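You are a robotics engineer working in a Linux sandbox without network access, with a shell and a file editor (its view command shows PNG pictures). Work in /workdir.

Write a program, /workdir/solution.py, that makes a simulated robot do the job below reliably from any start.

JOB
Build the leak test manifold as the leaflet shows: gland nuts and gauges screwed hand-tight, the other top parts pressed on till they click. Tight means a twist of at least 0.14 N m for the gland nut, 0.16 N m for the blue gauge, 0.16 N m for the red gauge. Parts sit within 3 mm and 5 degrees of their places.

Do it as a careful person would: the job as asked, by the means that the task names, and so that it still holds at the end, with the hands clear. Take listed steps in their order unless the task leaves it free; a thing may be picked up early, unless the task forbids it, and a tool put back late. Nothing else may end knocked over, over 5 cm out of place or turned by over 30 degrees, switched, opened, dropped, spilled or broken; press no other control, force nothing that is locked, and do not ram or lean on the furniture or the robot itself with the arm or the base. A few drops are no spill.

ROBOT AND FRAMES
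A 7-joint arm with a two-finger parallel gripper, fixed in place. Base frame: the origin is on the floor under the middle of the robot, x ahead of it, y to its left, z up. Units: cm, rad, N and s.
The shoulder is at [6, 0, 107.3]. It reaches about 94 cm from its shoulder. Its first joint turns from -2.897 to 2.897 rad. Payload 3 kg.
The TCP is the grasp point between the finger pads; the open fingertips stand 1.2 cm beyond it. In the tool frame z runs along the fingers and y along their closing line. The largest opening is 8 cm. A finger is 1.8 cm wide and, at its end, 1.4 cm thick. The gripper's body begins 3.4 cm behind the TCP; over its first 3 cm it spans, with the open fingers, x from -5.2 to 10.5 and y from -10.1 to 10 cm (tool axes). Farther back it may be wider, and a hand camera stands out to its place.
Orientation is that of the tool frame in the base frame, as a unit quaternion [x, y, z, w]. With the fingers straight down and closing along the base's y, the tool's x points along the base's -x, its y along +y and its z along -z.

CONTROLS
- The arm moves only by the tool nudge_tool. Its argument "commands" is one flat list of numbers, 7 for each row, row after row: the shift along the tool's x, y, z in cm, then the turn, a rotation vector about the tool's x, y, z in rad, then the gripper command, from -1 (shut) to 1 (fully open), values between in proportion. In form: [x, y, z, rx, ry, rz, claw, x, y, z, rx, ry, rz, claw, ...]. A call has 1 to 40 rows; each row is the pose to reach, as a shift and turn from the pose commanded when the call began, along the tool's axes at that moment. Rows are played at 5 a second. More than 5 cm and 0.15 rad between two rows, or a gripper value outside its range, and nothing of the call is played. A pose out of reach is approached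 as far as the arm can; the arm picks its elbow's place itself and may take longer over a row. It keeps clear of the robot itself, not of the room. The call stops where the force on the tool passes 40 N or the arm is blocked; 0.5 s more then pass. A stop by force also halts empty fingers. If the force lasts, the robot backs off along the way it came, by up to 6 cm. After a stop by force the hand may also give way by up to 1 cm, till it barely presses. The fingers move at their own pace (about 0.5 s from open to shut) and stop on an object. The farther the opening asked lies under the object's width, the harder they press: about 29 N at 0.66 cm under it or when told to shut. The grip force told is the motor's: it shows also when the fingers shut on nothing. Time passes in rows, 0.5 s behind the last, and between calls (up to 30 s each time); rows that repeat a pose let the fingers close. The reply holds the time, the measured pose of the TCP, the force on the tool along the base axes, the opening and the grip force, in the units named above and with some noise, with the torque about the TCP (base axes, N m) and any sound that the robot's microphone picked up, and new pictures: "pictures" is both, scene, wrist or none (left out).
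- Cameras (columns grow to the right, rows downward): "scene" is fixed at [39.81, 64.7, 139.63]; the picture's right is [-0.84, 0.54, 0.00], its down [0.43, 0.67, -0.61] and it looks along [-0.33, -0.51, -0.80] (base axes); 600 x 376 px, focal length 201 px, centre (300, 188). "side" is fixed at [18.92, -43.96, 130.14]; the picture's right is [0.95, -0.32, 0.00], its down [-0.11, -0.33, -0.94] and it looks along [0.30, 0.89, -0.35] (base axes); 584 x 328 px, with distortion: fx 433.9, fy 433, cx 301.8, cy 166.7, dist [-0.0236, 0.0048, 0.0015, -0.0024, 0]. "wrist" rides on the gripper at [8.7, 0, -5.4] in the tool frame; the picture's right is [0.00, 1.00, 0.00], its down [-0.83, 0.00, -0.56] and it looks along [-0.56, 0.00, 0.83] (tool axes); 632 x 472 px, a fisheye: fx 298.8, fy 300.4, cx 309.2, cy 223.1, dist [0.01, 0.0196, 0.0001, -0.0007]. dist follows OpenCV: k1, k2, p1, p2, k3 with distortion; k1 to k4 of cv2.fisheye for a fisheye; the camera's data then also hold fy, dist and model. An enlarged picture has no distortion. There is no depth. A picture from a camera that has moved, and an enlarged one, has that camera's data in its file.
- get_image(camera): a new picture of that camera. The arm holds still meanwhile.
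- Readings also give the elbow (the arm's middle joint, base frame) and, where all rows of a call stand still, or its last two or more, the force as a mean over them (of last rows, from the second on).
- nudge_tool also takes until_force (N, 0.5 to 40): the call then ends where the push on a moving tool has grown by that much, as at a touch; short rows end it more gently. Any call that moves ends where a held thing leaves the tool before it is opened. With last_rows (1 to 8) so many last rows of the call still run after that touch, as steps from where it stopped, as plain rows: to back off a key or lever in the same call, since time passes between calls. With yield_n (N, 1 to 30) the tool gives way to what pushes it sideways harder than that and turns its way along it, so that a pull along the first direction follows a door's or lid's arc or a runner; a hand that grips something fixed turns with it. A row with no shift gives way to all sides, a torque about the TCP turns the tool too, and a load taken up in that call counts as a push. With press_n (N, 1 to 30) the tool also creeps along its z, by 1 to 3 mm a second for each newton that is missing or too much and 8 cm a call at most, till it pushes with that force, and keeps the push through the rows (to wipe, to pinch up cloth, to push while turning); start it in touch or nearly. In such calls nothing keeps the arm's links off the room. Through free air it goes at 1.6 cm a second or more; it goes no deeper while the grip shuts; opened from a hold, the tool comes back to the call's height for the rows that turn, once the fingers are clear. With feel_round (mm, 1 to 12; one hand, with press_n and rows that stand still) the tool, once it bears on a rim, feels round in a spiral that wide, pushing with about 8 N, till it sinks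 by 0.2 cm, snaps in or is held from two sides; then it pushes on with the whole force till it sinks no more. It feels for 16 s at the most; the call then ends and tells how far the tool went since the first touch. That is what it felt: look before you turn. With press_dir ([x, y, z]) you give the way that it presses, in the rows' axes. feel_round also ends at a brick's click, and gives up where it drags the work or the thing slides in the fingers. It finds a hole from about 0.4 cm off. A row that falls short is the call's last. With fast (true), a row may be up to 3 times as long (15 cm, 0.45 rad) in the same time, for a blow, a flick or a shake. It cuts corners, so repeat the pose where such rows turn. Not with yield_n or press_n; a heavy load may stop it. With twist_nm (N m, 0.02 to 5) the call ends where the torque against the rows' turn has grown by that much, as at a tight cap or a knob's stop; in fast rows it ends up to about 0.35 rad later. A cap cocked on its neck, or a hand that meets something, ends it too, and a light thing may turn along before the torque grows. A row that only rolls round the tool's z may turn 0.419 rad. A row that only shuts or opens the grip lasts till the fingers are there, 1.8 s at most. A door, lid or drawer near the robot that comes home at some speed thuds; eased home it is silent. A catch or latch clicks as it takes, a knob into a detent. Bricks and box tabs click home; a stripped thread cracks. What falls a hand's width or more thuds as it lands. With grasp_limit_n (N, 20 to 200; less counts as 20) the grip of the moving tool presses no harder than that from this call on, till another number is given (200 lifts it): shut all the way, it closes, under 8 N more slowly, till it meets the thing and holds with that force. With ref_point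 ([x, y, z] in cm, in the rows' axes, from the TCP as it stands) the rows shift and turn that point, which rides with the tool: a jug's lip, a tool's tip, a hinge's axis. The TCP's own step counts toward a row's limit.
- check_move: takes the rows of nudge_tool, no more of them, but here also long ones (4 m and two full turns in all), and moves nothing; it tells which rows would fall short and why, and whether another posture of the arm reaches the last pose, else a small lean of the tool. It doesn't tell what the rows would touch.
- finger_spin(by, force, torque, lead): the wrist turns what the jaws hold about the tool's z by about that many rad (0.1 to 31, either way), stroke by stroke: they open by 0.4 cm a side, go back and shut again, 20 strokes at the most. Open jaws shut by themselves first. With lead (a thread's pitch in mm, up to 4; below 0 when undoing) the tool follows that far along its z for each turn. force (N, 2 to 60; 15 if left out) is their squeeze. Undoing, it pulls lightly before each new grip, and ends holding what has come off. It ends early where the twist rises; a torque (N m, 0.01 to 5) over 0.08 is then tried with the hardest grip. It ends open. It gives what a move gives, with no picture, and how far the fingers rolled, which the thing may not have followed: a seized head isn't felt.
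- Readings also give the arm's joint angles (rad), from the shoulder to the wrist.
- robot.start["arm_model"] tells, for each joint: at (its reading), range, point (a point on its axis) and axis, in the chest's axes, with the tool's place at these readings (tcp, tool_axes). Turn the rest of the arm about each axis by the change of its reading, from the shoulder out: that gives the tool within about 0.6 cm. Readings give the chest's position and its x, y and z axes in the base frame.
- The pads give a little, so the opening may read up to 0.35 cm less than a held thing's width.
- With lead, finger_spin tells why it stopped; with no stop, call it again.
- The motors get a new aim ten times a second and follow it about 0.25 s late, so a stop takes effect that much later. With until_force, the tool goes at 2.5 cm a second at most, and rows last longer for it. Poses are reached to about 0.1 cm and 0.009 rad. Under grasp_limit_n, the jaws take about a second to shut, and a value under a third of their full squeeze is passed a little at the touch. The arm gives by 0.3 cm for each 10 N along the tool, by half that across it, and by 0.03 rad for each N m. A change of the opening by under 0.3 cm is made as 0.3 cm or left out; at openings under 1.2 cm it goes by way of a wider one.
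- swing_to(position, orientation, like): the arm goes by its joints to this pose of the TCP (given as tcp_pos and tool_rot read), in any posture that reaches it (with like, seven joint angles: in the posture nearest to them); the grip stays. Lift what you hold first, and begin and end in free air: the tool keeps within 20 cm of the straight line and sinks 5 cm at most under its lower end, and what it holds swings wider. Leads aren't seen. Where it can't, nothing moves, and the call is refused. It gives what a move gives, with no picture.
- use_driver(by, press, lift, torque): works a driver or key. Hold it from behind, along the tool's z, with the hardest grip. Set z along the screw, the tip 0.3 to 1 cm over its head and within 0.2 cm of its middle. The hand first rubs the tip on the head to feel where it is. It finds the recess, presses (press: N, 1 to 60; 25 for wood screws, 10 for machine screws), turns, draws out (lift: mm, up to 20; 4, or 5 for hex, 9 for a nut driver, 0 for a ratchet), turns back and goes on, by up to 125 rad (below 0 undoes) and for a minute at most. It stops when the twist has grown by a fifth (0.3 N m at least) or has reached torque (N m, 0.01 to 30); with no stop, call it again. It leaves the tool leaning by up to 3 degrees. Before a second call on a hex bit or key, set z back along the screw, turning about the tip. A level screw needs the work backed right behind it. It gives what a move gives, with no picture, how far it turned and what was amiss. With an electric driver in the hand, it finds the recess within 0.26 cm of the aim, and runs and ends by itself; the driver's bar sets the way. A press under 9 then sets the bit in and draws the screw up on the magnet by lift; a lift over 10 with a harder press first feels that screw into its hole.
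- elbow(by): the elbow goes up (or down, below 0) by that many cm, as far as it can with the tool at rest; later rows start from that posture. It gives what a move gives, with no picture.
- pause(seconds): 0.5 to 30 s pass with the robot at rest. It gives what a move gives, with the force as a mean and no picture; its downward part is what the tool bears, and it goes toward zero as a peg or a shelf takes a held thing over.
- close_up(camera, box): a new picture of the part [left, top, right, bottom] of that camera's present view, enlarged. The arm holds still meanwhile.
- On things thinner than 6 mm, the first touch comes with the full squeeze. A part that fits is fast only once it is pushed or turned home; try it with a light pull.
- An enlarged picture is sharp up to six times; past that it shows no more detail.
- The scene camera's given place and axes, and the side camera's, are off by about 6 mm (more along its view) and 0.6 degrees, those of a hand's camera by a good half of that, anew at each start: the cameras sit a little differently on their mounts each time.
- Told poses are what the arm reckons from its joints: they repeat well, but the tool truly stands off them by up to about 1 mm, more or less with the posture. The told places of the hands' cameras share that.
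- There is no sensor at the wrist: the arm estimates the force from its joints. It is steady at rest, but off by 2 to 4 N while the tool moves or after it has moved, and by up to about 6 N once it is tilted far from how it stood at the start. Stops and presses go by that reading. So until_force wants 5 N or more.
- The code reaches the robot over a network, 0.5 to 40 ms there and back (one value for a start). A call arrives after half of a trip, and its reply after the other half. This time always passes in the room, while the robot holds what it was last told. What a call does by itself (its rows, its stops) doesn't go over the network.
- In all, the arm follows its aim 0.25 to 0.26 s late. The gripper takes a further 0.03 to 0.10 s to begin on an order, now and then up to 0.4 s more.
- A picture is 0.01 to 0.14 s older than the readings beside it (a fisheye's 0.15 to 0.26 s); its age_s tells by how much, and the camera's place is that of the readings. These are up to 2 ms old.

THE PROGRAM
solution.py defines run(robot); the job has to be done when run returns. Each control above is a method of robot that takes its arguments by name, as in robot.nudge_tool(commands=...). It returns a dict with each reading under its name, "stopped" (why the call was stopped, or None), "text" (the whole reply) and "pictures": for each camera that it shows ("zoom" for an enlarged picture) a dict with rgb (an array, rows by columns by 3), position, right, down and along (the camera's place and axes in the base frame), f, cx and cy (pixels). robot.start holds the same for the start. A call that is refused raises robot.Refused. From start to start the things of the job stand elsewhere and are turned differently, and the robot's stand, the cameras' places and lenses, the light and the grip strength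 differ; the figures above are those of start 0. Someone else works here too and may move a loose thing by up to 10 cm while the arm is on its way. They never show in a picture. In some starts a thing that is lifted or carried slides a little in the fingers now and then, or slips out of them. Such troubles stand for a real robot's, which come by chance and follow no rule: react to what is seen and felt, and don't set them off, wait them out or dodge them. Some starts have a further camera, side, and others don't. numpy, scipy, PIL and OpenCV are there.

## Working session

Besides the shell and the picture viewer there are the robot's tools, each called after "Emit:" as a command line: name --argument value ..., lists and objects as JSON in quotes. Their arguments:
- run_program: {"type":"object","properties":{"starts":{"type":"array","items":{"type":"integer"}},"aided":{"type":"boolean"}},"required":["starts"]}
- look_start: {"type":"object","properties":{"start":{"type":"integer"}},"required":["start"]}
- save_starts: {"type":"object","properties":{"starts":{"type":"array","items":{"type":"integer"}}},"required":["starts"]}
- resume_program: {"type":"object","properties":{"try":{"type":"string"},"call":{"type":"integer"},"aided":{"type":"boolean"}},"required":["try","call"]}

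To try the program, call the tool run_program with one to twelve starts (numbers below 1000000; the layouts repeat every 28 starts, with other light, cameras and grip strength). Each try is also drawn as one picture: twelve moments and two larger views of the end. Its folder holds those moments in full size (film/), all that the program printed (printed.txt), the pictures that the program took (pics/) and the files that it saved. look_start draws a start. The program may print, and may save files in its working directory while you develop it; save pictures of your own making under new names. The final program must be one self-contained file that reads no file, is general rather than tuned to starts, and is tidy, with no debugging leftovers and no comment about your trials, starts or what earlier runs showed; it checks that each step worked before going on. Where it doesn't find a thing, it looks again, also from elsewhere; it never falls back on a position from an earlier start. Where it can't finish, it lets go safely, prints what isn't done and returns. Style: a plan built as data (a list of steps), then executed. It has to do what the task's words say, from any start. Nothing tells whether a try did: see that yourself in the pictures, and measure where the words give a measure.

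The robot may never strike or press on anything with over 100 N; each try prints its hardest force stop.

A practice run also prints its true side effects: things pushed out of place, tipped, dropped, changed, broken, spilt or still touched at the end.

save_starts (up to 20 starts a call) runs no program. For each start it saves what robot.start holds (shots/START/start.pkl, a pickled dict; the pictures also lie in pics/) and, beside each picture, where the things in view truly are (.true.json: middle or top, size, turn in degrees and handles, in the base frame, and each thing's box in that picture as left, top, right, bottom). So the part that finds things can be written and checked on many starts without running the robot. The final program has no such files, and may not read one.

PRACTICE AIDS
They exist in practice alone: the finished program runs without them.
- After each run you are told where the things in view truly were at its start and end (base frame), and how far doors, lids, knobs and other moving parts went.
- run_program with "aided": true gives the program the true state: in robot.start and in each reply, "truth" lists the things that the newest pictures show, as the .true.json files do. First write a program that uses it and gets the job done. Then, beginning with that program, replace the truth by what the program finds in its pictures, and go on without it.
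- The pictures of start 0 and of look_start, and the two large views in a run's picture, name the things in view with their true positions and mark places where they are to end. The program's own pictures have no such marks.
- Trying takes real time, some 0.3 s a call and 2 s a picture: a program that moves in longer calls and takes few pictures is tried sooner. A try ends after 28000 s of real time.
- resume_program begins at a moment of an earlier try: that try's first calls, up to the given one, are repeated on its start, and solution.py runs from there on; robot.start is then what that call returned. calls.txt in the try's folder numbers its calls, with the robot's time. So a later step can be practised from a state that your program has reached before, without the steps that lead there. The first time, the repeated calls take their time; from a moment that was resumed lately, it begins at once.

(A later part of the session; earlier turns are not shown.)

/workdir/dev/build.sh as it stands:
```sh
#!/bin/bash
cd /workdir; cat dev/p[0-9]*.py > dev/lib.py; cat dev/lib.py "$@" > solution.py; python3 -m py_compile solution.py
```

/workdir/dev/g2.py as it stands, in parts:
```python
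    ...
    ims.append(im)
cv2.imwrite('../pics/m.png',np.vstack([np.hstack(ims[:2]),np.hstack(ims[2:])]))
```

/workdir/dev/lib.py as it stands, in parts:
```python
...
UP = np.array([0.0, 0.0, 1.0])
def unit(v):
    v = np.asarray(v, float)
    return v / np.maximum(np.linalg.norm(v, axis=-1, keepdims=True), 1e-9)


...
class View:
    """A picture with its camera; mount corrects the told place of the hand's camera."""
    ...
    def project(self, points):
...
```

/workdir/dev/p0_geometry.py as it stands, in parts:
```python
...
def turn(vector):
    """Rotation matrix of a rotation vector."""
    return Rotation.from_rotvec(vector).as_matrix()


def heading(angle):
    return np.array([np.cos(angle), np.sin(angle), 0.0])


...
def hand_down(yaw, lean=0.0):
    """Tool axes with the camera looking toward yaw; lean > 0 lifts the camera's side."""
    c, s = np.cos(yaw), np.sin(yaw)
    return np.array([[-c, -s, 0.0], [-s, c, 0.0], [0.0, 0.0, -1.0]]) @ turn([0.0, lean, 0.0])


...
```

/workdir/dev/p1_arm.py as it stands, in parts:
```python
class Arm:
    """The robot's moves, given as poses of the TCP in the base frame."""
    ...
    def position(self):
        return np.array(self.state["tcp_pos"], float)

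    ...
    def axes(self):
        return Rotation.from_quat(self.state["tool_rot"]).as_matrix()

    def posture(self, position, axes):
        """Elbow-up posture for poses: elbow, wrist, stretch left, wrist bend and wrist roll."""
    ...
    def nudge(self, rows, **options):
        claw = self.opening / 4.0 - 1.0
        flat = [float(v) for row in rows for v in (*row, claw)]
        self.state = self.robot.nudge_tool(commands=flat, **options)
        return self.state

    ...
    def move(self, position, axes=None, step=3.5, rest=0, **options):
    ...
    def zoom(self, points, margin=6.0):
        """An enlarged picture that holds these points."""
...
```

View /workdir/pics/m.png

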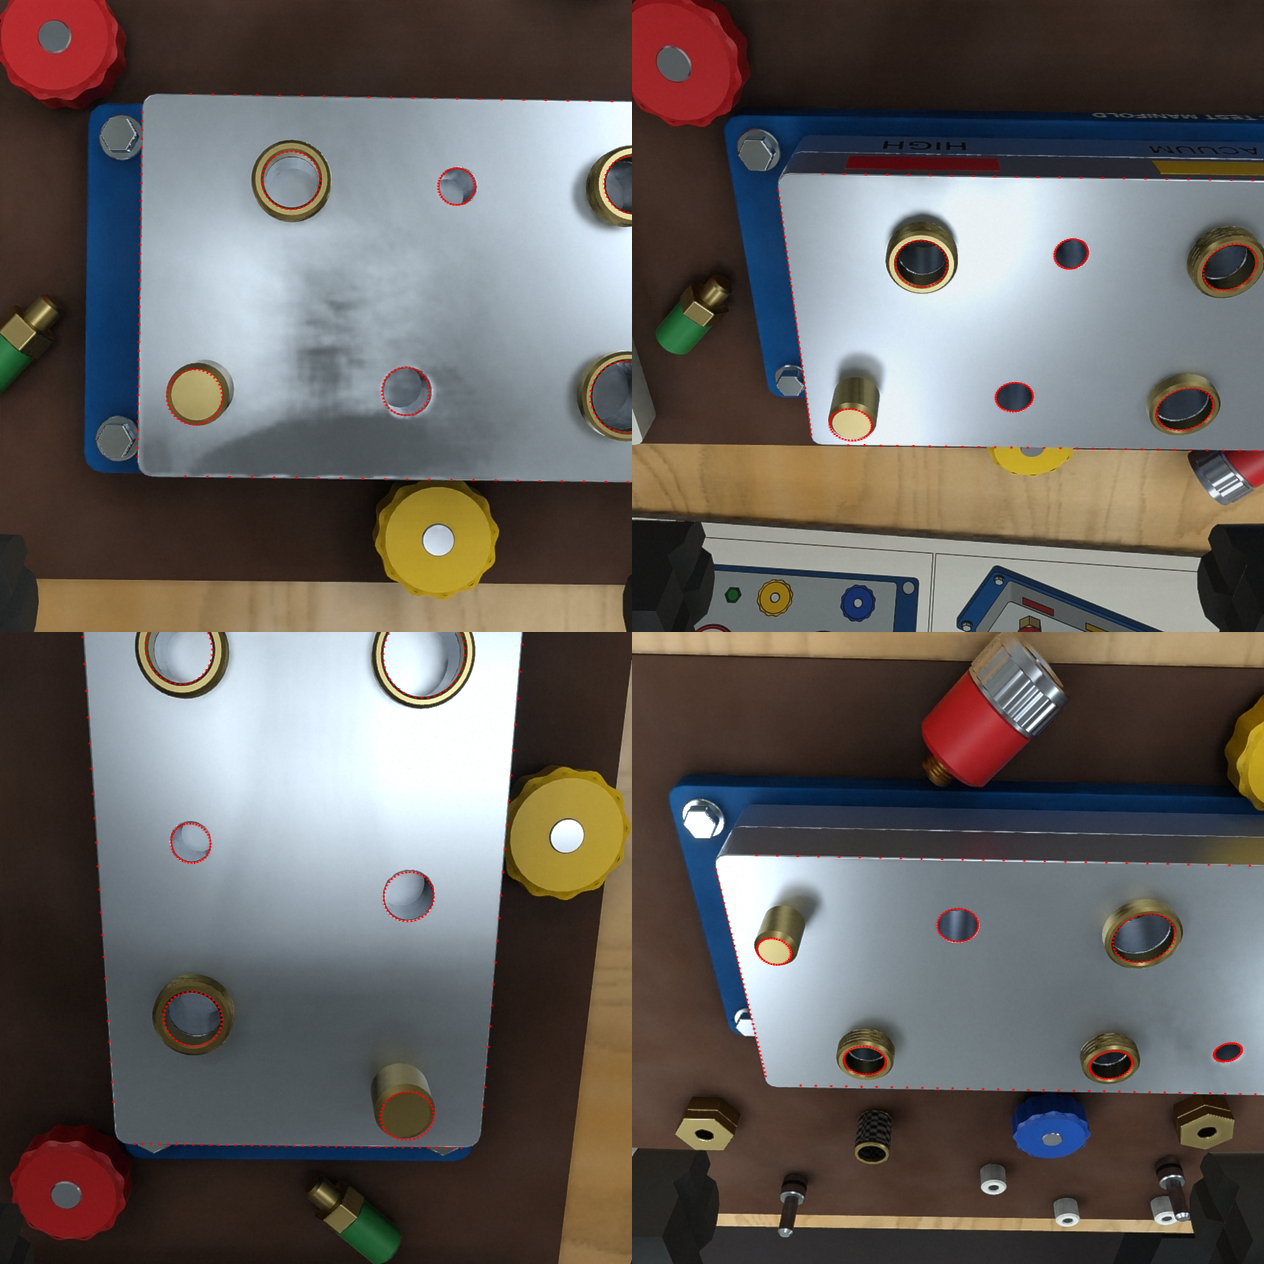

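```bash
cd /workdir
cat > dev/e2.py <<'E'

import pickle, time
def run(robot):
    a = Arm(robot); a.mount = np.array([-0.3015,-0.0808,-0.143,-0.0089,0.004,-0.0138])
    a.move([45, 36, 119], hand_down(0))
    out = []
    T = dict(seat=(42.2,40.1,84.8,0), spindle=(41,51.4,85.9,0), strainer=(46.7,46.5,85.3,0), nut=(47,55,84.9,0.5), ring=(47.3,62.5,84.9,0.5), wheel=(46.9,38.0,85.2,0), gauge=(40,14.7,86.4,-.5))
    for n,(x,y,z,yaw) in T.items():
        c = np.array([x,y,z]); R = hand_down(yaw)
        p = c - 13*heading(yaw); p[2] = 91.5
        a.move(a.position*[1,1,0]+[0,0,96]); a.move(p*[1,1,0]+[0,0,96], R); a.move(p, R, rest=2)
        out.append((n,c,a.zoom(c+np.array([[-2,-2,-2],[2,2,2]])*(1.4 if n=='gauge' else 1)).picture))
    T = dict(vent=(61.3,19.2,84.9), bc=(65.4,58.5,85.4), rc=(67.7,42.2,85.6), rack=(54,11,86))
    for n,c in T.items():
        c = np.array(c); R = hand_down(np.pi+.4, .3)
        p = c + [0,0,24] - R @ a.camera_at
        a.move(a.position*[1,1,0]+[0,0,103]); a.move(p, R, rest=2)
        out.append((n,c,a.zoom(c+np.array([[-3,-3,0],[3,3,0],[3,-3,0],[-3,3,0]])*(4 if n=='rack' else 1)).picture))
    R = hand_down(0.,0); c=np.array(T['rack']); a.move([42,11,103],R); a.move([42,11,97],R,rest=2)
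    out.append(('rack2',c,a.zoom(c+np.array([[-11,-4,0],[11,4,0],[-11,4,0],[11,-4,0]])).picture))
    a.move([65,30,104],hand_down(np.pi/2),rest=2)
    a.opening=8
    out.append(('pad',c,a.zoom(a.position+a.axes@[0,4,.25]).picture))
    pickle.dump(out, open('views.pkl', 'wb'))
E
dev/build.sh dev/e2.py
```

```text
(no output)
```

Emit:
run_program --starts '[0]'

```text
start 0: the program ran to its end; ended at 62 s after 48 calls; force stops 0; side effects: none; picture: runs/009_start0/film.png
truly, at the start (base frame, cm): valve seat middle [39.3, 29.7, 84.8], turned -33.0 degrees; valve spindle middle [41.4, 23.0, 85.9], turned -52.0 degrees; valve seat middle [42.2, 40.1, 84.8], turned 101.0 degrees; valve spindle middle [43.2, 30.3, 85.9], turned -176.0 degrees; valve seat middle [38.9, 35.5, 84.8], turned -112.0 degrees; valve spindle middle [41.0, 51.4, 85.9], turned 91.0 degrees; gauze strainer middle [46.7, 46.5, 85.3], turned 13.0 degrees; gland nut middle [47.8, 29.8, 84.9], turned -47.0 degrees; gland nut middle [47.0, 55.0, 84.9], turned -91.0 degrees; gland nut middle [46.2, 22.5, 84.9], turned -120.0 degrees; sight ring middle [47.3, 62.5, 84.9], turned -175.0 degrees; safety vent middle [61.3, 19.2, 84.9], turned 47.0 degrees; blue gauge middle [40.0, 14.7, 86.4], turned 130.0 degrees; red gauge middle [59.8, 7.2, 86.4], turned -16.0 degrees; blue coupler middle [65.4, 58.5, 85.4], turned -47.0 degrees; red coupler middle [67.7, 42.2, 85.6], turned 48.0 degrees
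truly, at the end (base frame, cm): valve seat middle [39.3, 29.7, 84.8], turned -33.0 degrees; valve spindle middle [41.4, 23.0, 85.9], turned -52.0 degrees; valve seat middle [42.2, 40.1, 84.8], turned 101.0 degrees; valve spindle middle [43.2, 30.3, 85.9], turned -176.0 degrees; valve seat middle [38.9, 35.5, 84.8], turned -112.0 degrees; valve spindle middle [41.0, 51.4, 85.9], turned 91.0 degrees; gauze strainer middle [46.7, 46.5, 85.3], turned 13.0 degrees; gland nut middle [47.8, 29.8, 84.9], turned -47.0 degrees; gland nut middle [47.0, 55.0, 84.9], turned -91.0 degrees; gland nut middle [46.2, 22.5, 84.9], turned -120.0 degrees; sight ring middle [47.3, 62.5, 84.9], turned -175.0 degrees; safety vent middle [61.3, 19.2, 84.9], turned 47.0 degrees; blue gauge middle [40.0, 14.7, 86.4], turned 130.0 degrees; red gauge middle [59.8, 7.2, 86.4], turned -16.0 degrees; blue coupler middle [65.4, 58.5, 85.4], turned -47.0 degrees; red coupler middle [67.7, 42.2, 85.6], turned 48.0 degrees
```

```bash
cd /workdir/dev; cat > g3.py <<'E'
from lib import *
import pickle
o=pickle.load(open('../runs/009_start0/views.pkl','rb'))
m=np.array([-0.3015,-0.0808,-0.143,-0.0089,0.004,-0.0138])
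ims=[]
for n,c,p in o:
    v=View(p,m); N=420
    if n in('rack','rack2','pad'): ims.append(cv2.resize(v.rgb[...,::-1],(N,N),interpolation=cv2.INTER_AREA)); continue
    if n in('vent','bc','rc'):
        yaw={'vent':47,'bc':-47,'rc':48}[n]; ez=heading(np.radians(yaw)+np.pi/2); ex=np.cross(ez,UP); h=3
    else:
        ez=UP; ex=unit(np.cross(c-v.origin,UP)); h=3.5 if n=='gauge' else 2.5
    a,b=np.meshgrid(np.linspace(-h,h,N),np.linspace(h,-h,N))
    u=v.project(c+a[...,None]*ex+b[...,None]*ez).astype('f4')
    im=cv2.remap(np.ascontiguousarray(v.rgb[...,::-1]),u[...,0],u[...,1],cv2.INTER_CUBIC)
    im=(255*(im/255)**.7).astype('u1'); g=im.copy()
    for t in np.arange(-3,3.1,.5):
        k=int(round((t+h)/2/h*(N-1))); col=(0,0,255) if t==0 else (0,255,0)
        cv2.line(g,(k,0),(k,N),col); cv2.line(g,(0,k),(N,k),col)
    im=cv2.addWeighted(im,.75,g,.25,0); cv2.putText(im,n,(4,16),0,.6,(0,255,255)); ims.append(im)
ims+= [ims[0]*0]*3
cv2.imwrite('../pics/m.png',np.vstack([np.hstack(ims[k*4:k*4+4]) for k in range(4)]))
E
python3 g3.py
```

```text
(no output)
```

View /workdir/pics/m.png

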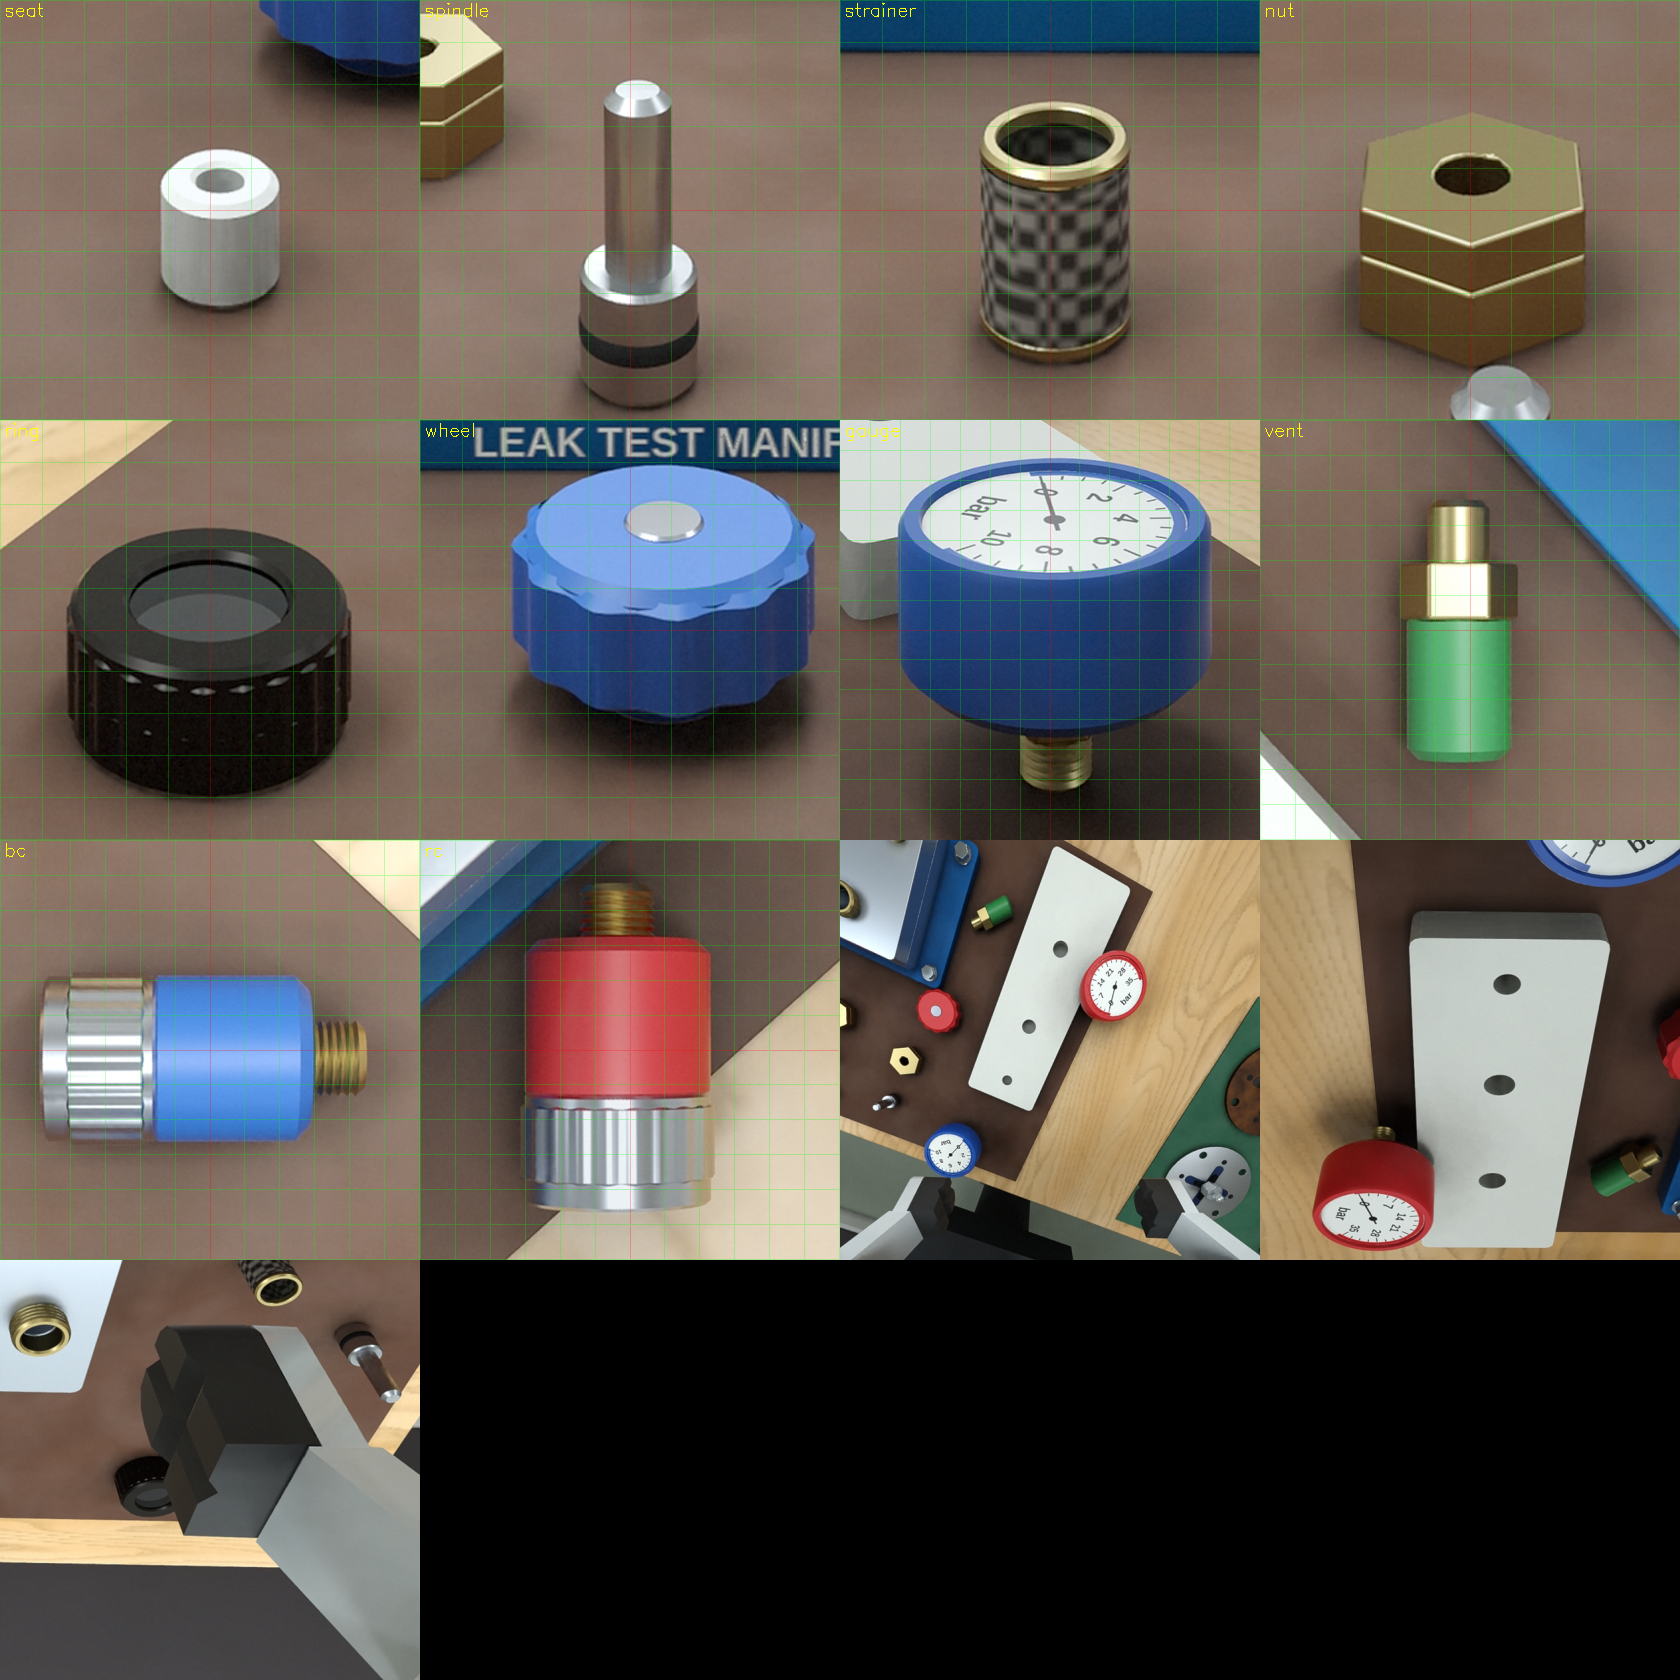

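```bash
cd /workdir
cat > dev/x.py <<'E'

import pickle, time
LOG = open('log.txt', 'w')
def log(*a): print(*a, file=LOG, flush=True)
STD = {'stopped','text','clock','tcp_pos','tool_rot','ft_force','ft_torque','width','grip_force','joint angles','elbow','chest position','chest axes','pictures','truth',"joints allow a turn about the tool's z of"}
def st(a, tag=''):
    s = a.state
    log(tag, s['clock'], s['tcp_pos'], 'F', s['ft_force'], 'T', s['ft_torque'], 'w', s['width'], s['grip_force'], s['stopped'] or '', {k: v for k, v in s.items() if k not in STD} or '')
M0 = np.array([59.39, 37.01, 88.45]); MR = turn([0, 0, -1.572])
def man(u, v, w=0): return M0 + MR @ [u, v, w]
def exact(a, p, R):
    a.move(p, R, rest=1)
    for _ in range(3):
        if np.linalg.norm(a.position - p) < .025: break
        a.move(p, R, rest=1)
def jaws(a, w, **k):
    a.opening = w; a.nudge([[0] * 6] * 2, **k)
def over(a, p, R, z=95):
    a.move([*a.position[:2], max(z, a.position[2])]); a.move([p[0], p[1], z], R)
def pick(a, xy, z, R, w, f=30):
    a.opening = w; over(a, xy, R); exact(a, np.array([*xy, z]), R); jaws(a, 0, grasp_limit_n=f); st(a, 'grip')
SH = []
def shot(a, p, h=2.):
    SH.append(a.zoom(p + np.array([[-h, -h, -h], [h, h, h], [h, -h, 0], [-h, h, 0]])).rgb)
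    ims = [cv2.resize(i[..., ::-1], (400, 400), interpolation=cv2.INTER_AREA) for i in SH]
    ims += [ims[0] * 0] * (-len(ims) % 4)
    cv2.imwrite('shots.png', np.vstack([np.hstack(ims[k:k + 4]) for k in range(0, len(ims), 4)]))
def truth(robot, name):
    for t in robot.get_image(camera='wrist')['truth']:
        if name in t['name']: log('   ', t['name'], t['centre'], t['yaw'], t['tilt'], t['foot_top_z'])
def start(robot):
    a = Arm(robot); a.mount = np.array([-0.3015,-0.0808,-0.143,-0.0089,0.004,-0.0138]); return a
E
cat > dev/e3.py <<'E'
def run(robot):
    a = start(robot); R = hand_down(0)
    a.move([45, 36, 119], R)
    pick(a, (42.2, 40.1), 85.95, R, 3.0); shot(a, a.position)
    H = man(0, -2.8, .75)
    over(a, H, R)
    for off in ([0, 0], [0, .1], [0, -.1], [.1, 0], [-.1, 0], [0, .2], [.2, 0]):
        p = H + [*off, 1.75 + .3]
        exact(a, p, R); st(a, f'above {off}')
        if off == [0, 0]: shot(a, H + [0, 0, .5])
        a.move(p - [0, 0, .75], R, step=.1, until_force=6); st(a, '  down')
        a.move(p, R)
    p = H + [0, 0, 2.05]; exact(a, p, R); a.move(p - [0, 0, .75], R, step=.1, until_force=6); st(a, 'in')
    jaws(a, 2.4); st(a, 'open'); a.move(p + [0, 0, 2]); shot(a, H); truth(robot, 'seat')
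    pick(a, (43.2, 30.3), 88.0, R, 3.0); shot(a, a.position - [0, 0, 1.5])
    over(a, H, R); p = H + [0, 0, 3.8 + .3]; exact(a, p, R)
    a.move(p - [0, 0, 2.6], R, step=.1, until_force=6); st(a, 'in')
    jaws(a, 2.0); a.move(p + [0, 0, 1]); shot(a, H); truth(robot, 'spindle')
    R = hand_down(np.radians(-47 + 60))
    pick(a, (47.8, 29.8), 85.7, R, 4.4); shot(a, a.position - [0, 0, 1])
    over(a, H, R); p = H + [0, 0, 4.0]; exact(a, p, R); shot(a, H + [0, 0, 2])
    a.move(p - [0, 0, 3.6], R, step=.2, until_force=6); st(a, 'in'); shot(a, H + [0, 0, 1]); truth(robot, 'nut')
    for k in range(2):
        a.state = robot.finger_spin(by=25, lead=1.5, torque=.2); st(a, 'spin'); log(a.state['tool_rot']); truth(robot, 'nut')
    shot(a, H + [0, 0, 1])
E
dev/build.sh dev/x.py dev/e3.py
```

```text
(no output)
```

Emit:
run_program --starts '[0]' --aided true

```text
start 0: the program ran to its end; ended at 208 s after 99 calls; force stops 0; side effects: none; picture: runs/010_start0/film.png
truly, at the start (base frame, cm): valve seat middle [39.3, 29.7, 84.8], turned -33.0 degrees; valve spindle middle [41.4, 23.0, 85.9], turned -52.0 degrees; valve seat middle [42.2, 40.1, 84.8], turned 101.0 degrees; valve spindle middle [43.2, 30.3, 85.9], turned -176.0 degrees; valve seat middle [38.9, 35.5, 84.8], turned -112.0 degrees; valve spindle middle [41.0, 51.4, 85.9], turned 91.0 degrees; gauze strainer middle [46.7, 46.5, 85.3], turned 13.0 degrees; gland nut middle [47.8, 29.8, 84.9], turned -47.0 degrees; gland nut middle [47.0, 55.0, 84.9], turned -91.0 degrees; gland nut middle [46.2, 22.5, 84.9], turned -120.0 degrees; sight ring middle [47.3, 62.5, 84.9], turned -175.0 degrees; safety vent middle [61.3, 19.2, 84.9], turned 47.0 degrees; blue gauge middle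 [40.0, 14.7, 86.4], turned 130.0 degrees; red gauge middle [59.8, 7.2, 86.4], turned -16.0 degrees; blue coupler middle [65.4, 58.5, 85.4], turned -47.0 degrees; red coupler middle [67.7, 42.2, 85.6], turned 48.0 degrees
truly, at the end (base frame, cm): valve seat middle [39.3, 29.7, 84.8], turned -33.0 degrees; valve spindle middle [41.4, 23.0, 85.9], turned -52.0 degrees; valve seat middle [56.7, 37.0, 87.4], turned 107.0 degrees; valve spindle middle [56.7, 37.0, 89.7], turned -173.0 degrees; valve seat middle [38.9, 35.5, 84.8], turned -112.0 degrees; valve spindle middle [41.0, 51.4, 85.9], turned 91.0 degrees; gauze strainer middle [46.7, 46.5, 85.3], turned 13.0 degrees; gland nut middle [56.7, 37.0, 89.3], turned -43.0 degrees; gland nut middle [47.0, 55.0, 84.9], turned -91.0 degrees; gland nut middle [46.2, 22.5, 84.9], turned -120.0 degrees; sight ring middle [47.3, 62.5, 84.9], turned -175.0 degrees; safety vent middle [61.3, 19.2, 84.9], turned 47.0 degrees; blue gauge middle [40.0, 14.7, 86.4], turned 130.0 degrees; red gauge middle [59.8, 7.2, 86.4], turned -16.0 degrees; blue coupler middle [65.4, 58.5, 85.4], turned -47.0 degrees; red coupler middle [67.7, 42.2, 85.6], turned 48.0 degrees
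```

```bash
cd /workdir; cat runs/010_start0/log.txt
```

```text
grip 11.7 [42.21, 40.11, 86.0] F [-0.5, 0.0, 0.7] T [-0.03, 0.01, -0.01] w 1.25 29.5  {'mean force': [-0.57, -0.04, 0.7]}
above [0, 0] 18.3 [56.63, 37.06, 91.19] F [-0.1, -0.7, 0.1] T [0.14, 0.12, -0.03] w 1.25 28.7  
  down 20.2 [56.61, 37.02, 90.51] F [-0.6, -1.4, 1.1] T [0.03, -0.06, -0.08] w 1.25 29.3  
above [0, 0.1] 23.1 [56.6, 37.11, 91.24] F [-0.2, -1.2, -0.1] T [0.08, 0.02, -0.05] w 1.25 28.7  
  down 24.9 [56.67, 37.08, 90.99] F [0.5, -1.4, 0.4] T [0.04, 0.07, 0.01] w 1.25 29.0 stopped in row 7: the force on the tool changed by as much as was asked; the commanded pose now lies on the row's line, as far along as the tool got {'stopped in row 7': "the force on the tool changed by as much as was asked; the commanded pose now lies on the row's line, as far along as the tool got"}
above [0, -0.1] 29.3 [56.6, 36.92, 91.22] F [-0.2, -0.6, 0.7] T [0.15, -0.04, -0.06] w 1.25 29.4  
  down 31.4 [56.62, 36.94, 90.62] F [3.4, 0.7, 0.8] T [0.08, -0.04, -0.04] w 1.25 28.7  
above [0.1, 0] 35.8 [56.71, 37.01, 91.27] F [-0.5, 0.4, -0.2] T [-0.14, -0.03, -0.07] w 1.25 28.9  
  down 37.7 [56.65, 36.98, 90.92] F [-0.8, -1.7, 1.9] T [0.06, 0.12, 0.01] w 1.25 29.3 stopped in row 7: the force on the tool changed by as much as was asked; the commanded pose now lies on the row's line, as far along as the tool got {'stopped in row 7': "the force on the tool changed by as much as was asked; the commanded pose now lies on the row's line, as far along as the tool got"}
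above [-0.1, 0] 41.2 [56.47, 37.02, 91.26] F [-1.4, -0.7, -0.1] T [0.12, -0.08, 0.06] w 1.25 28.6  
  down 42.9 [56.55, 36.97, 91.01] F [1.1, -1.1, 0.1] T [0.09, -0.12, -0.06] w 1.25 28.7 stopped in row 6: the force on the tool changed by as much as was asked; the commanded pose now lies on the row's line, as far along as the tool got {'stopped in row 6': "the force on the tool changed by as much as was asked; the commanded pose now lies on the row's line, as far along as the tool got"}
above [0, 0.2] 47.3 [56.67, 37.21, 91.27] F [-0.5, -1.0, -0.2] T [0.06, 0.0, -0.03] w 1.25 28.8  
  down 49.0 [56.66, 37.16, 91.08] F [0.0, -1.9, 1.0] T [0.11, 0.05, 0.01] w 1.25 28.7 stopped in row 6: the force on the tool changed by as much as was asked; the commanded pose now lies on the row's line, as far along as the tool got {'stopped in row 6': "the force on the tool changed by as much as was asked; the commanded pose now lies on the row's line, as far along as the tool got"}
above [0.2, 0] 53.5 [56.76, 37.04, 91.18] F [-0.6, -0.8, -0.3] T [0.05, 0.02, -0.02] w 1.25 29.2  
  down 55.3 [56.77, 37.03, 91.05] F [-0.3, 0.1, 0.8] T [0.0, 0.11, -0.08] w 1.25 28.9 stopped in row 6: the force on the tool changed by as much as was asked; the commanded pose now lies on the row's line, as far along as the tool got {'stopped in row 6': "the force on the tool changed by as much as was asked; the commanded pose now lies on the row's line, as far along as the tool got"}
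in 61.8 [56.59, 36.96, 90.51] F [-1.3, -0.9, 0.8] T [0.1, -0.11, 0.0] w 1.25 28.7  
open 62.9 [56.59, 36.96, 90.5] F [-1.4, -0.8, 0.1] T [0.09, -0.11, -0.01] w 2.46 0.1  {'mean force': [-1.35, -0.81, 0.12]}
    valve seat [39.3, 29.7, 84.8] -33.0 0 [84.2, 85.4]
    valve seat [56.7, 37.0, 87.4] 107.0 0 [86.8, 88.0]
    valve seat [38.9, 35.5, 84.8] -112.0 0 [84.2, 85.4]
grip 71.1 [43.16, 30.3, 88.01] F [-1.3, -0.3, 0.1] T [0.06, -0.08, -0.02] w 0.66 29.3  {'mean force': [-0.92, -0.35, -0.04]}
in 81.8 [56.66, 36.98, 91.83] F [-1.3, -0.6, 1.7] T [0.07, 0.0, -0.05] w 0.66 29.0 stopped in row 20: the force on the tool changed by as much as was asked; the commanded pose now lies on the row's line, as far along as the tool got {'stopped in row 20': "the force on the tool changed by as much as was asked; the commanded pose now lies on the row's line, as far along as the tool got"}
    valve spindle [41.4, 23.0, 85.9] -52.0 0 [84.2, 87.6]
    valve spindle [56.7, 37.0, 89.7] -173.0 0 [88.0, 91.4]
    valve spindle [41.0, 51.4, 85.9] 91.0 0 [84.2, 87.6]
grip 88.8 [47.79, 29.79, 85.71] F [0.2, -1.2, 0.6] T [0.12, 0.0, -0.01] w 2.57 29.1  {'mean force': [0.18, -1.31, 0.52]}
in 98.7 [56.62, 36.97, 90.57] F [-0.8, -0.1, 1.3] T [0.06, 0.0, -0.01] w 2.57 29.3 stopped in row 15: the force on the tool changed by as much as was asked; the commanded pose now lies on the row's line, as far along as the tool got {'stopped in row 15': "the force on the tool changed by as much as was asked; the commanded pose now lies on the row's line, as far along as the tool got"}
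    gland nut [56.7, 37.0, 89.8] -46.0 0 [89.1, 90.5]
    gland nut [47.0, 55.0, 84.9] -91.0 0 [84.2, 85.6]
    gland nut [46.2, 22.5, 84.9] -120.0 0 [84.2, 85.6]
spin 164.2 [56.65, 36.94, 90.15] F [-0.1, -0.7, 0.4] T [0.11, 0.02, -0.08] w 4.06 0.1  {'mean force': [-0.48, -0.68, 0.4], 'fingers rolled': 11.659, 'strokes': 9}
[0.841, 0.541, -0.005, 0.005]
    gland nut [56.7, 37.0, 89.5] 6.0 0 [88.8, 90.2]
    gland nut [47.0, 55.0, 84.9] -91.0 0 [84.2, 85.6]
    gland nut [46.2, 22.5, 84.9] -120.0 0 [84.2, 85.6]
spin 207.7 [56.65, 36.99, 89.95] F [-0.2, -0.9, 0.5] T [0.06, 0.02, -0.06] w 4.06 0.1 the twist at the wrist rose to the torque asked for {'mean force': [-0.32, -0.88, 0.43], 'fingers rolled': 6.894, 'strokes': 5}
[-0.62, 0.784, -0.006, -0.005]
    gland nut [56.7, 37.0, 89.3] -43.0 0 [88.6, 90.0]
    gland nut [47.0, 55.0, 84.9] -91.0 0 [84.2, 85.6]
    gland nut [46.2, 22.5, 84.9] -120.0 0 [84.2, 85.6]
```

View /workdir/runs/010_start0/shots.png

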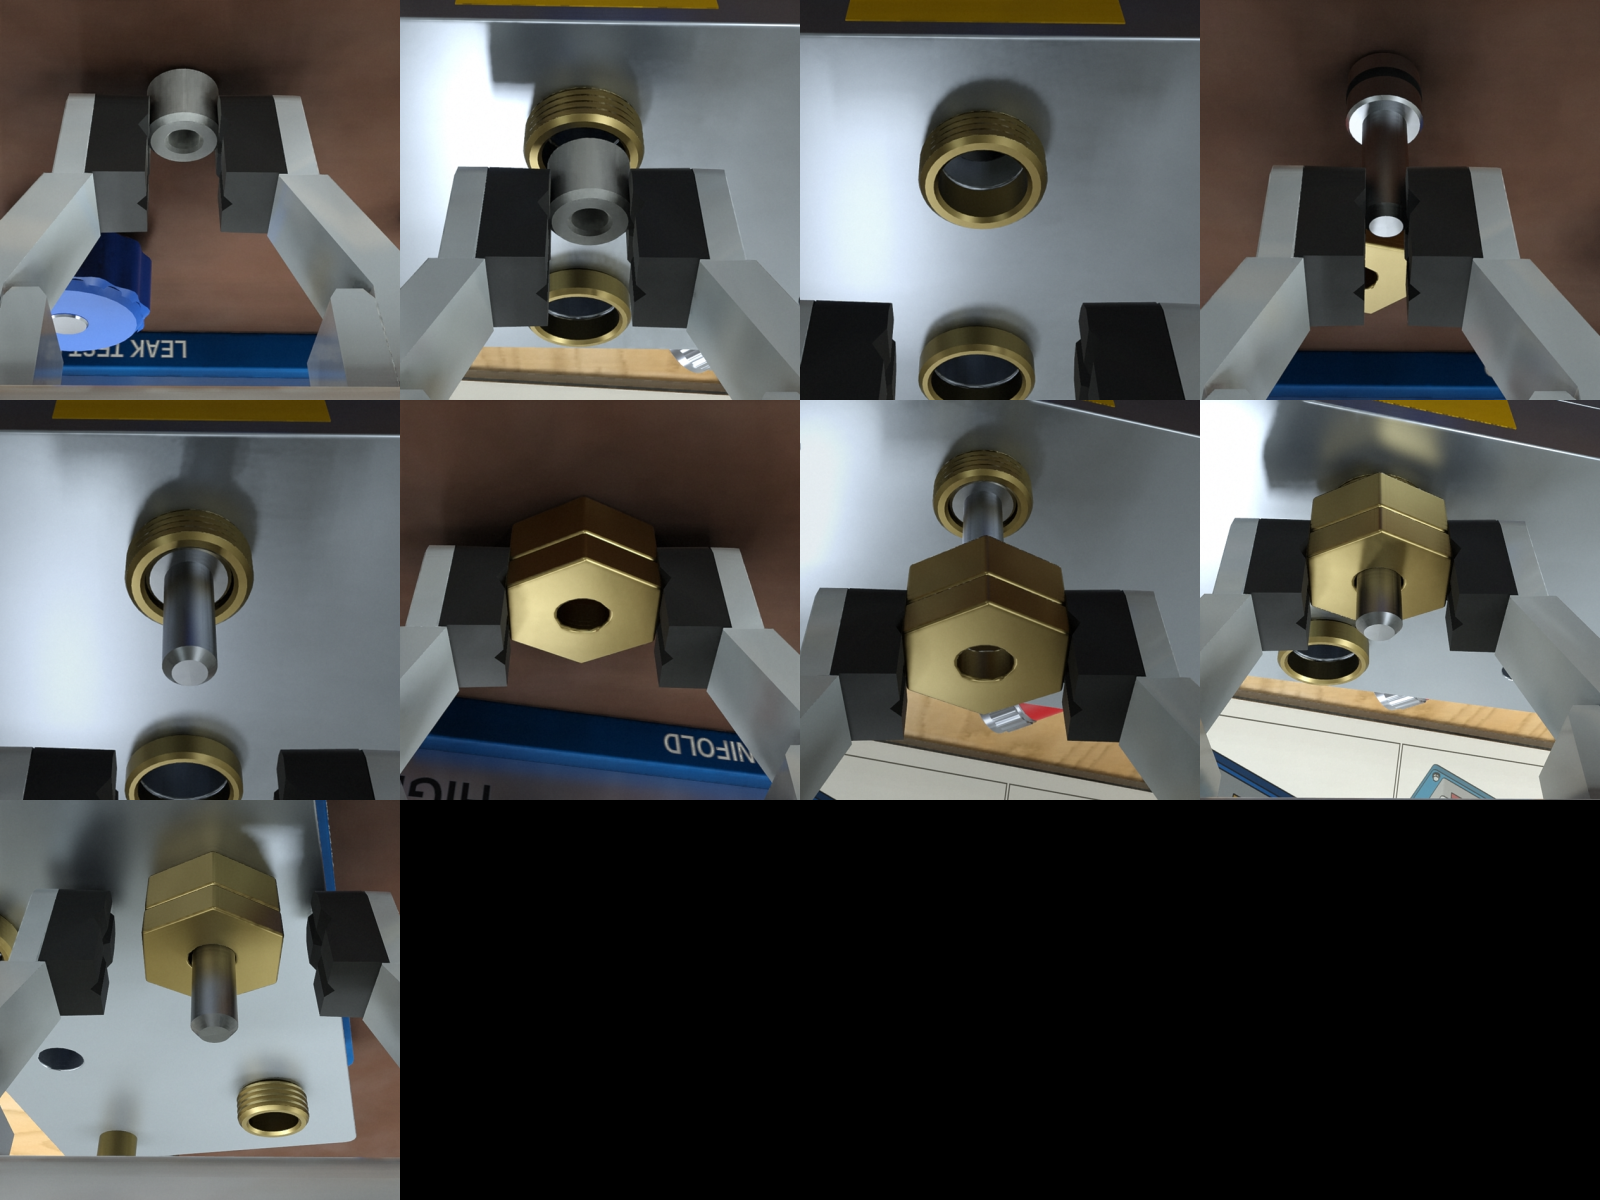

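```bash
cd /workdir
sed -i "s/{k: v for k, v in s.items() if k not in STD} or ''/{k: v for k, v in s.items() if k not in STD and 'stopped' not in k and k != 'mean force'} or ''/; s/s\['stopped'\] or ''/(s['stopped'] or '')[:70]/; s/M0 = np.array(\[59.39, 37.01, 88.45\])/M0 = np.array([59.41, 36.99, 88.4])/" dev/x.py
cat > dev/e4.py <<'E'
def feel(a, n, w=3, rows=3):
    a.nudge([[0] * 6] * rows, press_n=n, feel_round=w); st(a, 'feel')
def run(robot):
    a = start(robot); R = hand_down(0); a.opening = 4.06
    a.move(a.position + [0, 0, 5])
    pick(a, (38.9, 35.5), 85.95, R, 3.0)
    H = man(-9, -2.8, .8); over(a, H, R)
    for off in ([.15, 0], [0, .25], [-.2, -.2], [0, 0]):
        p = H + [*off, 1.75 + .2]; a.move(p, R, rest=1); st(a, f'above {off}'); feel(a, 8); 
        if off != [0, 0]: a.move(p + [0, 0, .5], R)
    jaws(a, 2.4); a.move(p + [0, 0, 2]); truth(robot, 'seat')
    pick(a, (46.7, 46.5), 86.7, R, 3.4)
    H = man(0, 2.8, .5); over(a, H, R); p = H + [0.1, 0, 2.5 + .2]; a.move(p, R, rest=1); feel(a, 8); truth(robot, 'strainer')
    jaws(a, 2.8); a.move(p + [0, 0, 2]); truth(robot, 'strainer'); shot(a, H)
    R2 = hand_down(.5, -.05)
    pick(a, (47.3, 62.5), 85.8, hand_down(.5), 4.6); shot(a, a.position)
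    over(a, H, R); p = H + [0.1, 0, 1.6 + .4]; a.move(p, R, rest=1); shot(a, H); feel(a, 10); truth(robot, 'ring')
    for n in (20, 30): a.nudge([[0] * 6] * 8, press_n=n); st(a, 'press'); truth(robot, 'ring')
    jaws(a, 4.4); a.move(p + [0, 0, 2]); truth(robot, 'ring'); shot(a, H)
    pick(a, (40.0, 14.7), 88.2, R, 7); shot(a, a.position, 3)
    H = man(-5.8, 2.8, 0); over(a, H, R, 98); p = H + [0.1, 0, 4.0 + .3]; a.move(p, R, rest=1); shot(a, H + [0, 0, 2], 3); feel(a, 8); truth(robot, 'blue gauge')
    for k in range(4):
        a.state = robot.finger_spin(by=25, lead=1.5, torque=.25); st(a, 'spin'); truth(robot, 'blue gauge')
        if a.state['stopped']: break
    a.opening = 7; jaws(a, 7); a.move(a.position + [0, 0, 5])
    pick(a, (46.95, 38.0), 86.1, R, 5); shot(a, a.position)
    H = man(0, -2.8, 3.0); over(a, H, R, 98); p = H + [0.1, 0, 1.9 + .3]; a.move(p, R, rest=1); shot(a, H); feel(a, 10)
    for n in (20, 30): a.nudge([[0] * 6] * 8, press_n=n); st(a, 'press')
    jaws(a, 4.6); a.move(p + [0, 0, 2]); shot(a, H)
    SH.append(robot.close_up(camera='side', box=[310, 180, 390, 260])['pictures']['zoom']['rgb']); shot(a, H)
E
dev/build.sh dev/x.py dev/e4.py
```

```text
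(no output)
```

Emit:
resume_program --try "010_start0" --call 99 --aided true

```text
start 0: the program crashed; ended at 208 s after 0 calls; force stops 0; side effects: none; picture: runs/011_start0/film.png
truly, at the start (base frame, cm): valve seat middle [39.3, 29.7, 84.8], turned -33.0 degrees; valve spindle middle [41.4, 23.0, 85.9], turned -52.0 degrees; valve seat middle [42.2, 40.1, 84.8], turned 101.0 degrees; valve spindle middle [43.2, 30.3, 85.9], turned -176.0 degrees; valve seat middle [38.9, 35.5, 84.8], turned -112.0 degrees; valve spindle middle [41.0, 51.4, 85.9], turned 91.0 degrees; gauze strainer middle [46.7, 46.5, 85.3], turned 13.0 degrees; gland nut middle [47.8, 29.8, 84.9], turned -47.0 degrees; gland nut middle [47.0, 55.0, 84.9], turned -91.0 degrees; gland nut middle [46.2, 22.5, 84.9], turned -120.0 degrees; sight ring middle [47.3, 62.5, 84.9], turned -175.0 degrees; safety vent middle [61.3, 19.2, 84.9], turned 47.0 degrees; blue gauge middle [40.0, 14.7, 86.4], turned 130.0 degrees; red gauge middle [59.8, 7.2, 86.4], turned -16.0 degrees; blue coupler middle [65.4, 58.5, 85.4], turned -47.0 degrees; red coupler middle [67.7, 42.2, 85.6], turned 48.0 degrees
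truly, at the end (base frame, cm): valve seat middle [39.3, 29.7, 84.8], turned -33.0 degrees; valve spindle middle [41.4, 23.0, 85.9], turned -52.0 degrees; valve seat middle [56.7, 37.0, 87.4], turned 107.0 degrees; valve spindle middle [56.7, 37.0, 89.7], turned -173.0 degrees; valve seat middle [38.9, 35.5, 84.8], turned -112.0 degrees; valve spindle middle [41.0, 51.4, 85.9], turned 91.0 degrees; gauze strainer middle [46.7, 46.5, 85.3], turned 13.0 degrees; gland nut middle [56.7, 37.0, 89.3], turned -43.0 degrees; gland nut middle [47.0, 55.0, 84.9], turned -91.0 degrees; gland nut middle [46.2, 22.5, 84.9], turned -120.0 degrees; sight ring middle [47.3, 62.5, 84.9], turned -175.0 degrees; safety vent middle [61.3, 19.2, 84.9], turned 47.0 degrees; blue gauge middle [40.0, 14.7, 86.4], turned 130.0 degrees; red gauge middle [59.8, 7.2, 86.4], turned -16.0 degrees; blue coupler middle [65.4, 58.5, 85.4], turned -47.0 degrees; red coupler middle [67.7, 42.2, 85.6], turned 48.0 degrees
Traceback (most recent call last):
  File "solution.py", line 223, in run
    a = start(robot); R = hand_down(0); a.opening = 4.06
  File "solution.py", line 219, in start
    a = Arm(robot); a.mount = np.array([-0.3015,-0.0808,-0.143,-0.0089,0.004,-0.0138]); return a
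  File "solution.py", line 98, in __init__
    self.lens = robot.start["pictures"]["wrist"]
                ~~~~~~~~~~~~~~~~~~~~~~~^^^^^^^^^
KeyError: 'wrist'
```

```bash
cd /workdir; python3 - <<'E'
s=open('dev/x.py').read()
s=s[:s.index('def start(robot):')]+'''def start(robot, n=0):
    resumed = 'scene' not in robot.start['pictures']
    if resumed: robot.start = pickle.load(open(f'/workdir/shots/{n}/start.pkl', 'rb'))
    a = Arm(robot); a.mount = np.array([-0.3015,-0.0808,-0.143,-0.0089,0.004,-0.0138])
    if resumed: a.state = robot.pause(seconds=.5); a.opening = a.state['width'] if a.state['grip_force'] < 5 else 0
    return a
'''
open('dev/x.py','w').write(s)
E
dev/build.sh dev/x.py dev/e4.py
```

```text
(no output)
```

Emit:
resume_program --try "010_start0" --call 99 --aided true

```text
start 0: the program ran to its end; ended at 444 s after 101 calls; force stops 0; side effects: none; picture: runs/012_start0/film.png
truly, at the start (base frame, cm): valve seat middle [39.3, 29.7, 84.8], turned -33.0 degrees; valve spindle middle [41.4, 23.0, 85.9], turned -52.0 degrees; valve seat middle [42.2, 40.1, 84.8], turned 101.0 degrees; valve spindle middle [43.2, 30.3, 85.9], turned -176.0 degrees; valve seat middle [38.9, 35.5, 84.8], turned -112.0 degrees; valve spindle middle [41.0, 51.4, 85.9], turned 91.0 degrees; gauze strainer middle [46.7, 46.5, 85.3], turned 13.0 degrees; gland nut middle [47.8, 29.8, 84.9], turned -47.0 degrees; gland nut middle [47.0, 55.0, 84.9], turned -91.0 degrees; gland nut middle [46.2, 22.5, 84.9], turned -120.0 degrees; sight ring middle [47.3, 62.5, 84.9], turned -175.0 degrees; safety vent middle [61.3, 19.2, 84.9], turned 47.0 degrees; blue gauge middle [40.0, 14.7, 86.4], turned 130.0 degrees; red gauge middle [59.8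, 7.2, 86.4], turned -16.0 degrees; blue coupler middle [65.4, 58.5, 85.4], turned -47.0 degrees; red coupler middle [67.7, 42.2, 85.6], turned 48.0 degrees
truly, at the end (base frame, cm): valve seat middle [39.3, 29.7, 84.8], turned -33.0 degrees; valve spindle middle [41.4, 23.0, 85.9], turned -52.0 degrees; valve spindle middle [56.7, 37.0, 89.7], turned -170.0 degrees; valve seat middle [56.7, 46.0, 87.4], turned -111.0 degrees; valve spindle middle [41.0, 51.4, 85.9], turned 91.0 degrees; gauze strainer middle [62.3, 37.0, 87.9], turned 11.0 degrees; gland nut middle [56.7, 37.0, 89.3], turned -42.0 degrees; gland nut middle [47.0, 55.0, 84.9], turned -91.0 degrees; gland nut middle [46.2, 22.5, 84.9], turned -120.0 degrees; sight ring middle [62.3, 37.0, 89.3], turned 163.0 degrees; safety vent middle [61.3, 19.2, 84.9], turned 47.0 degrees; blue gauge middle [62.3, 42.8, 89.9], turned 135.0 degrees; red gauge middle [59.8, 7.2, 86.4], turned -16.0 degrees; blue coupler middle [65.4, 58.5, 85.4], turned -47.0 degrees; red coupler middle [67.7, 42.2, 85.6], turned 48.0 degrees; blue handwheel middle [59.8, 38.8, 90.3], turned 78.0 degrees
```

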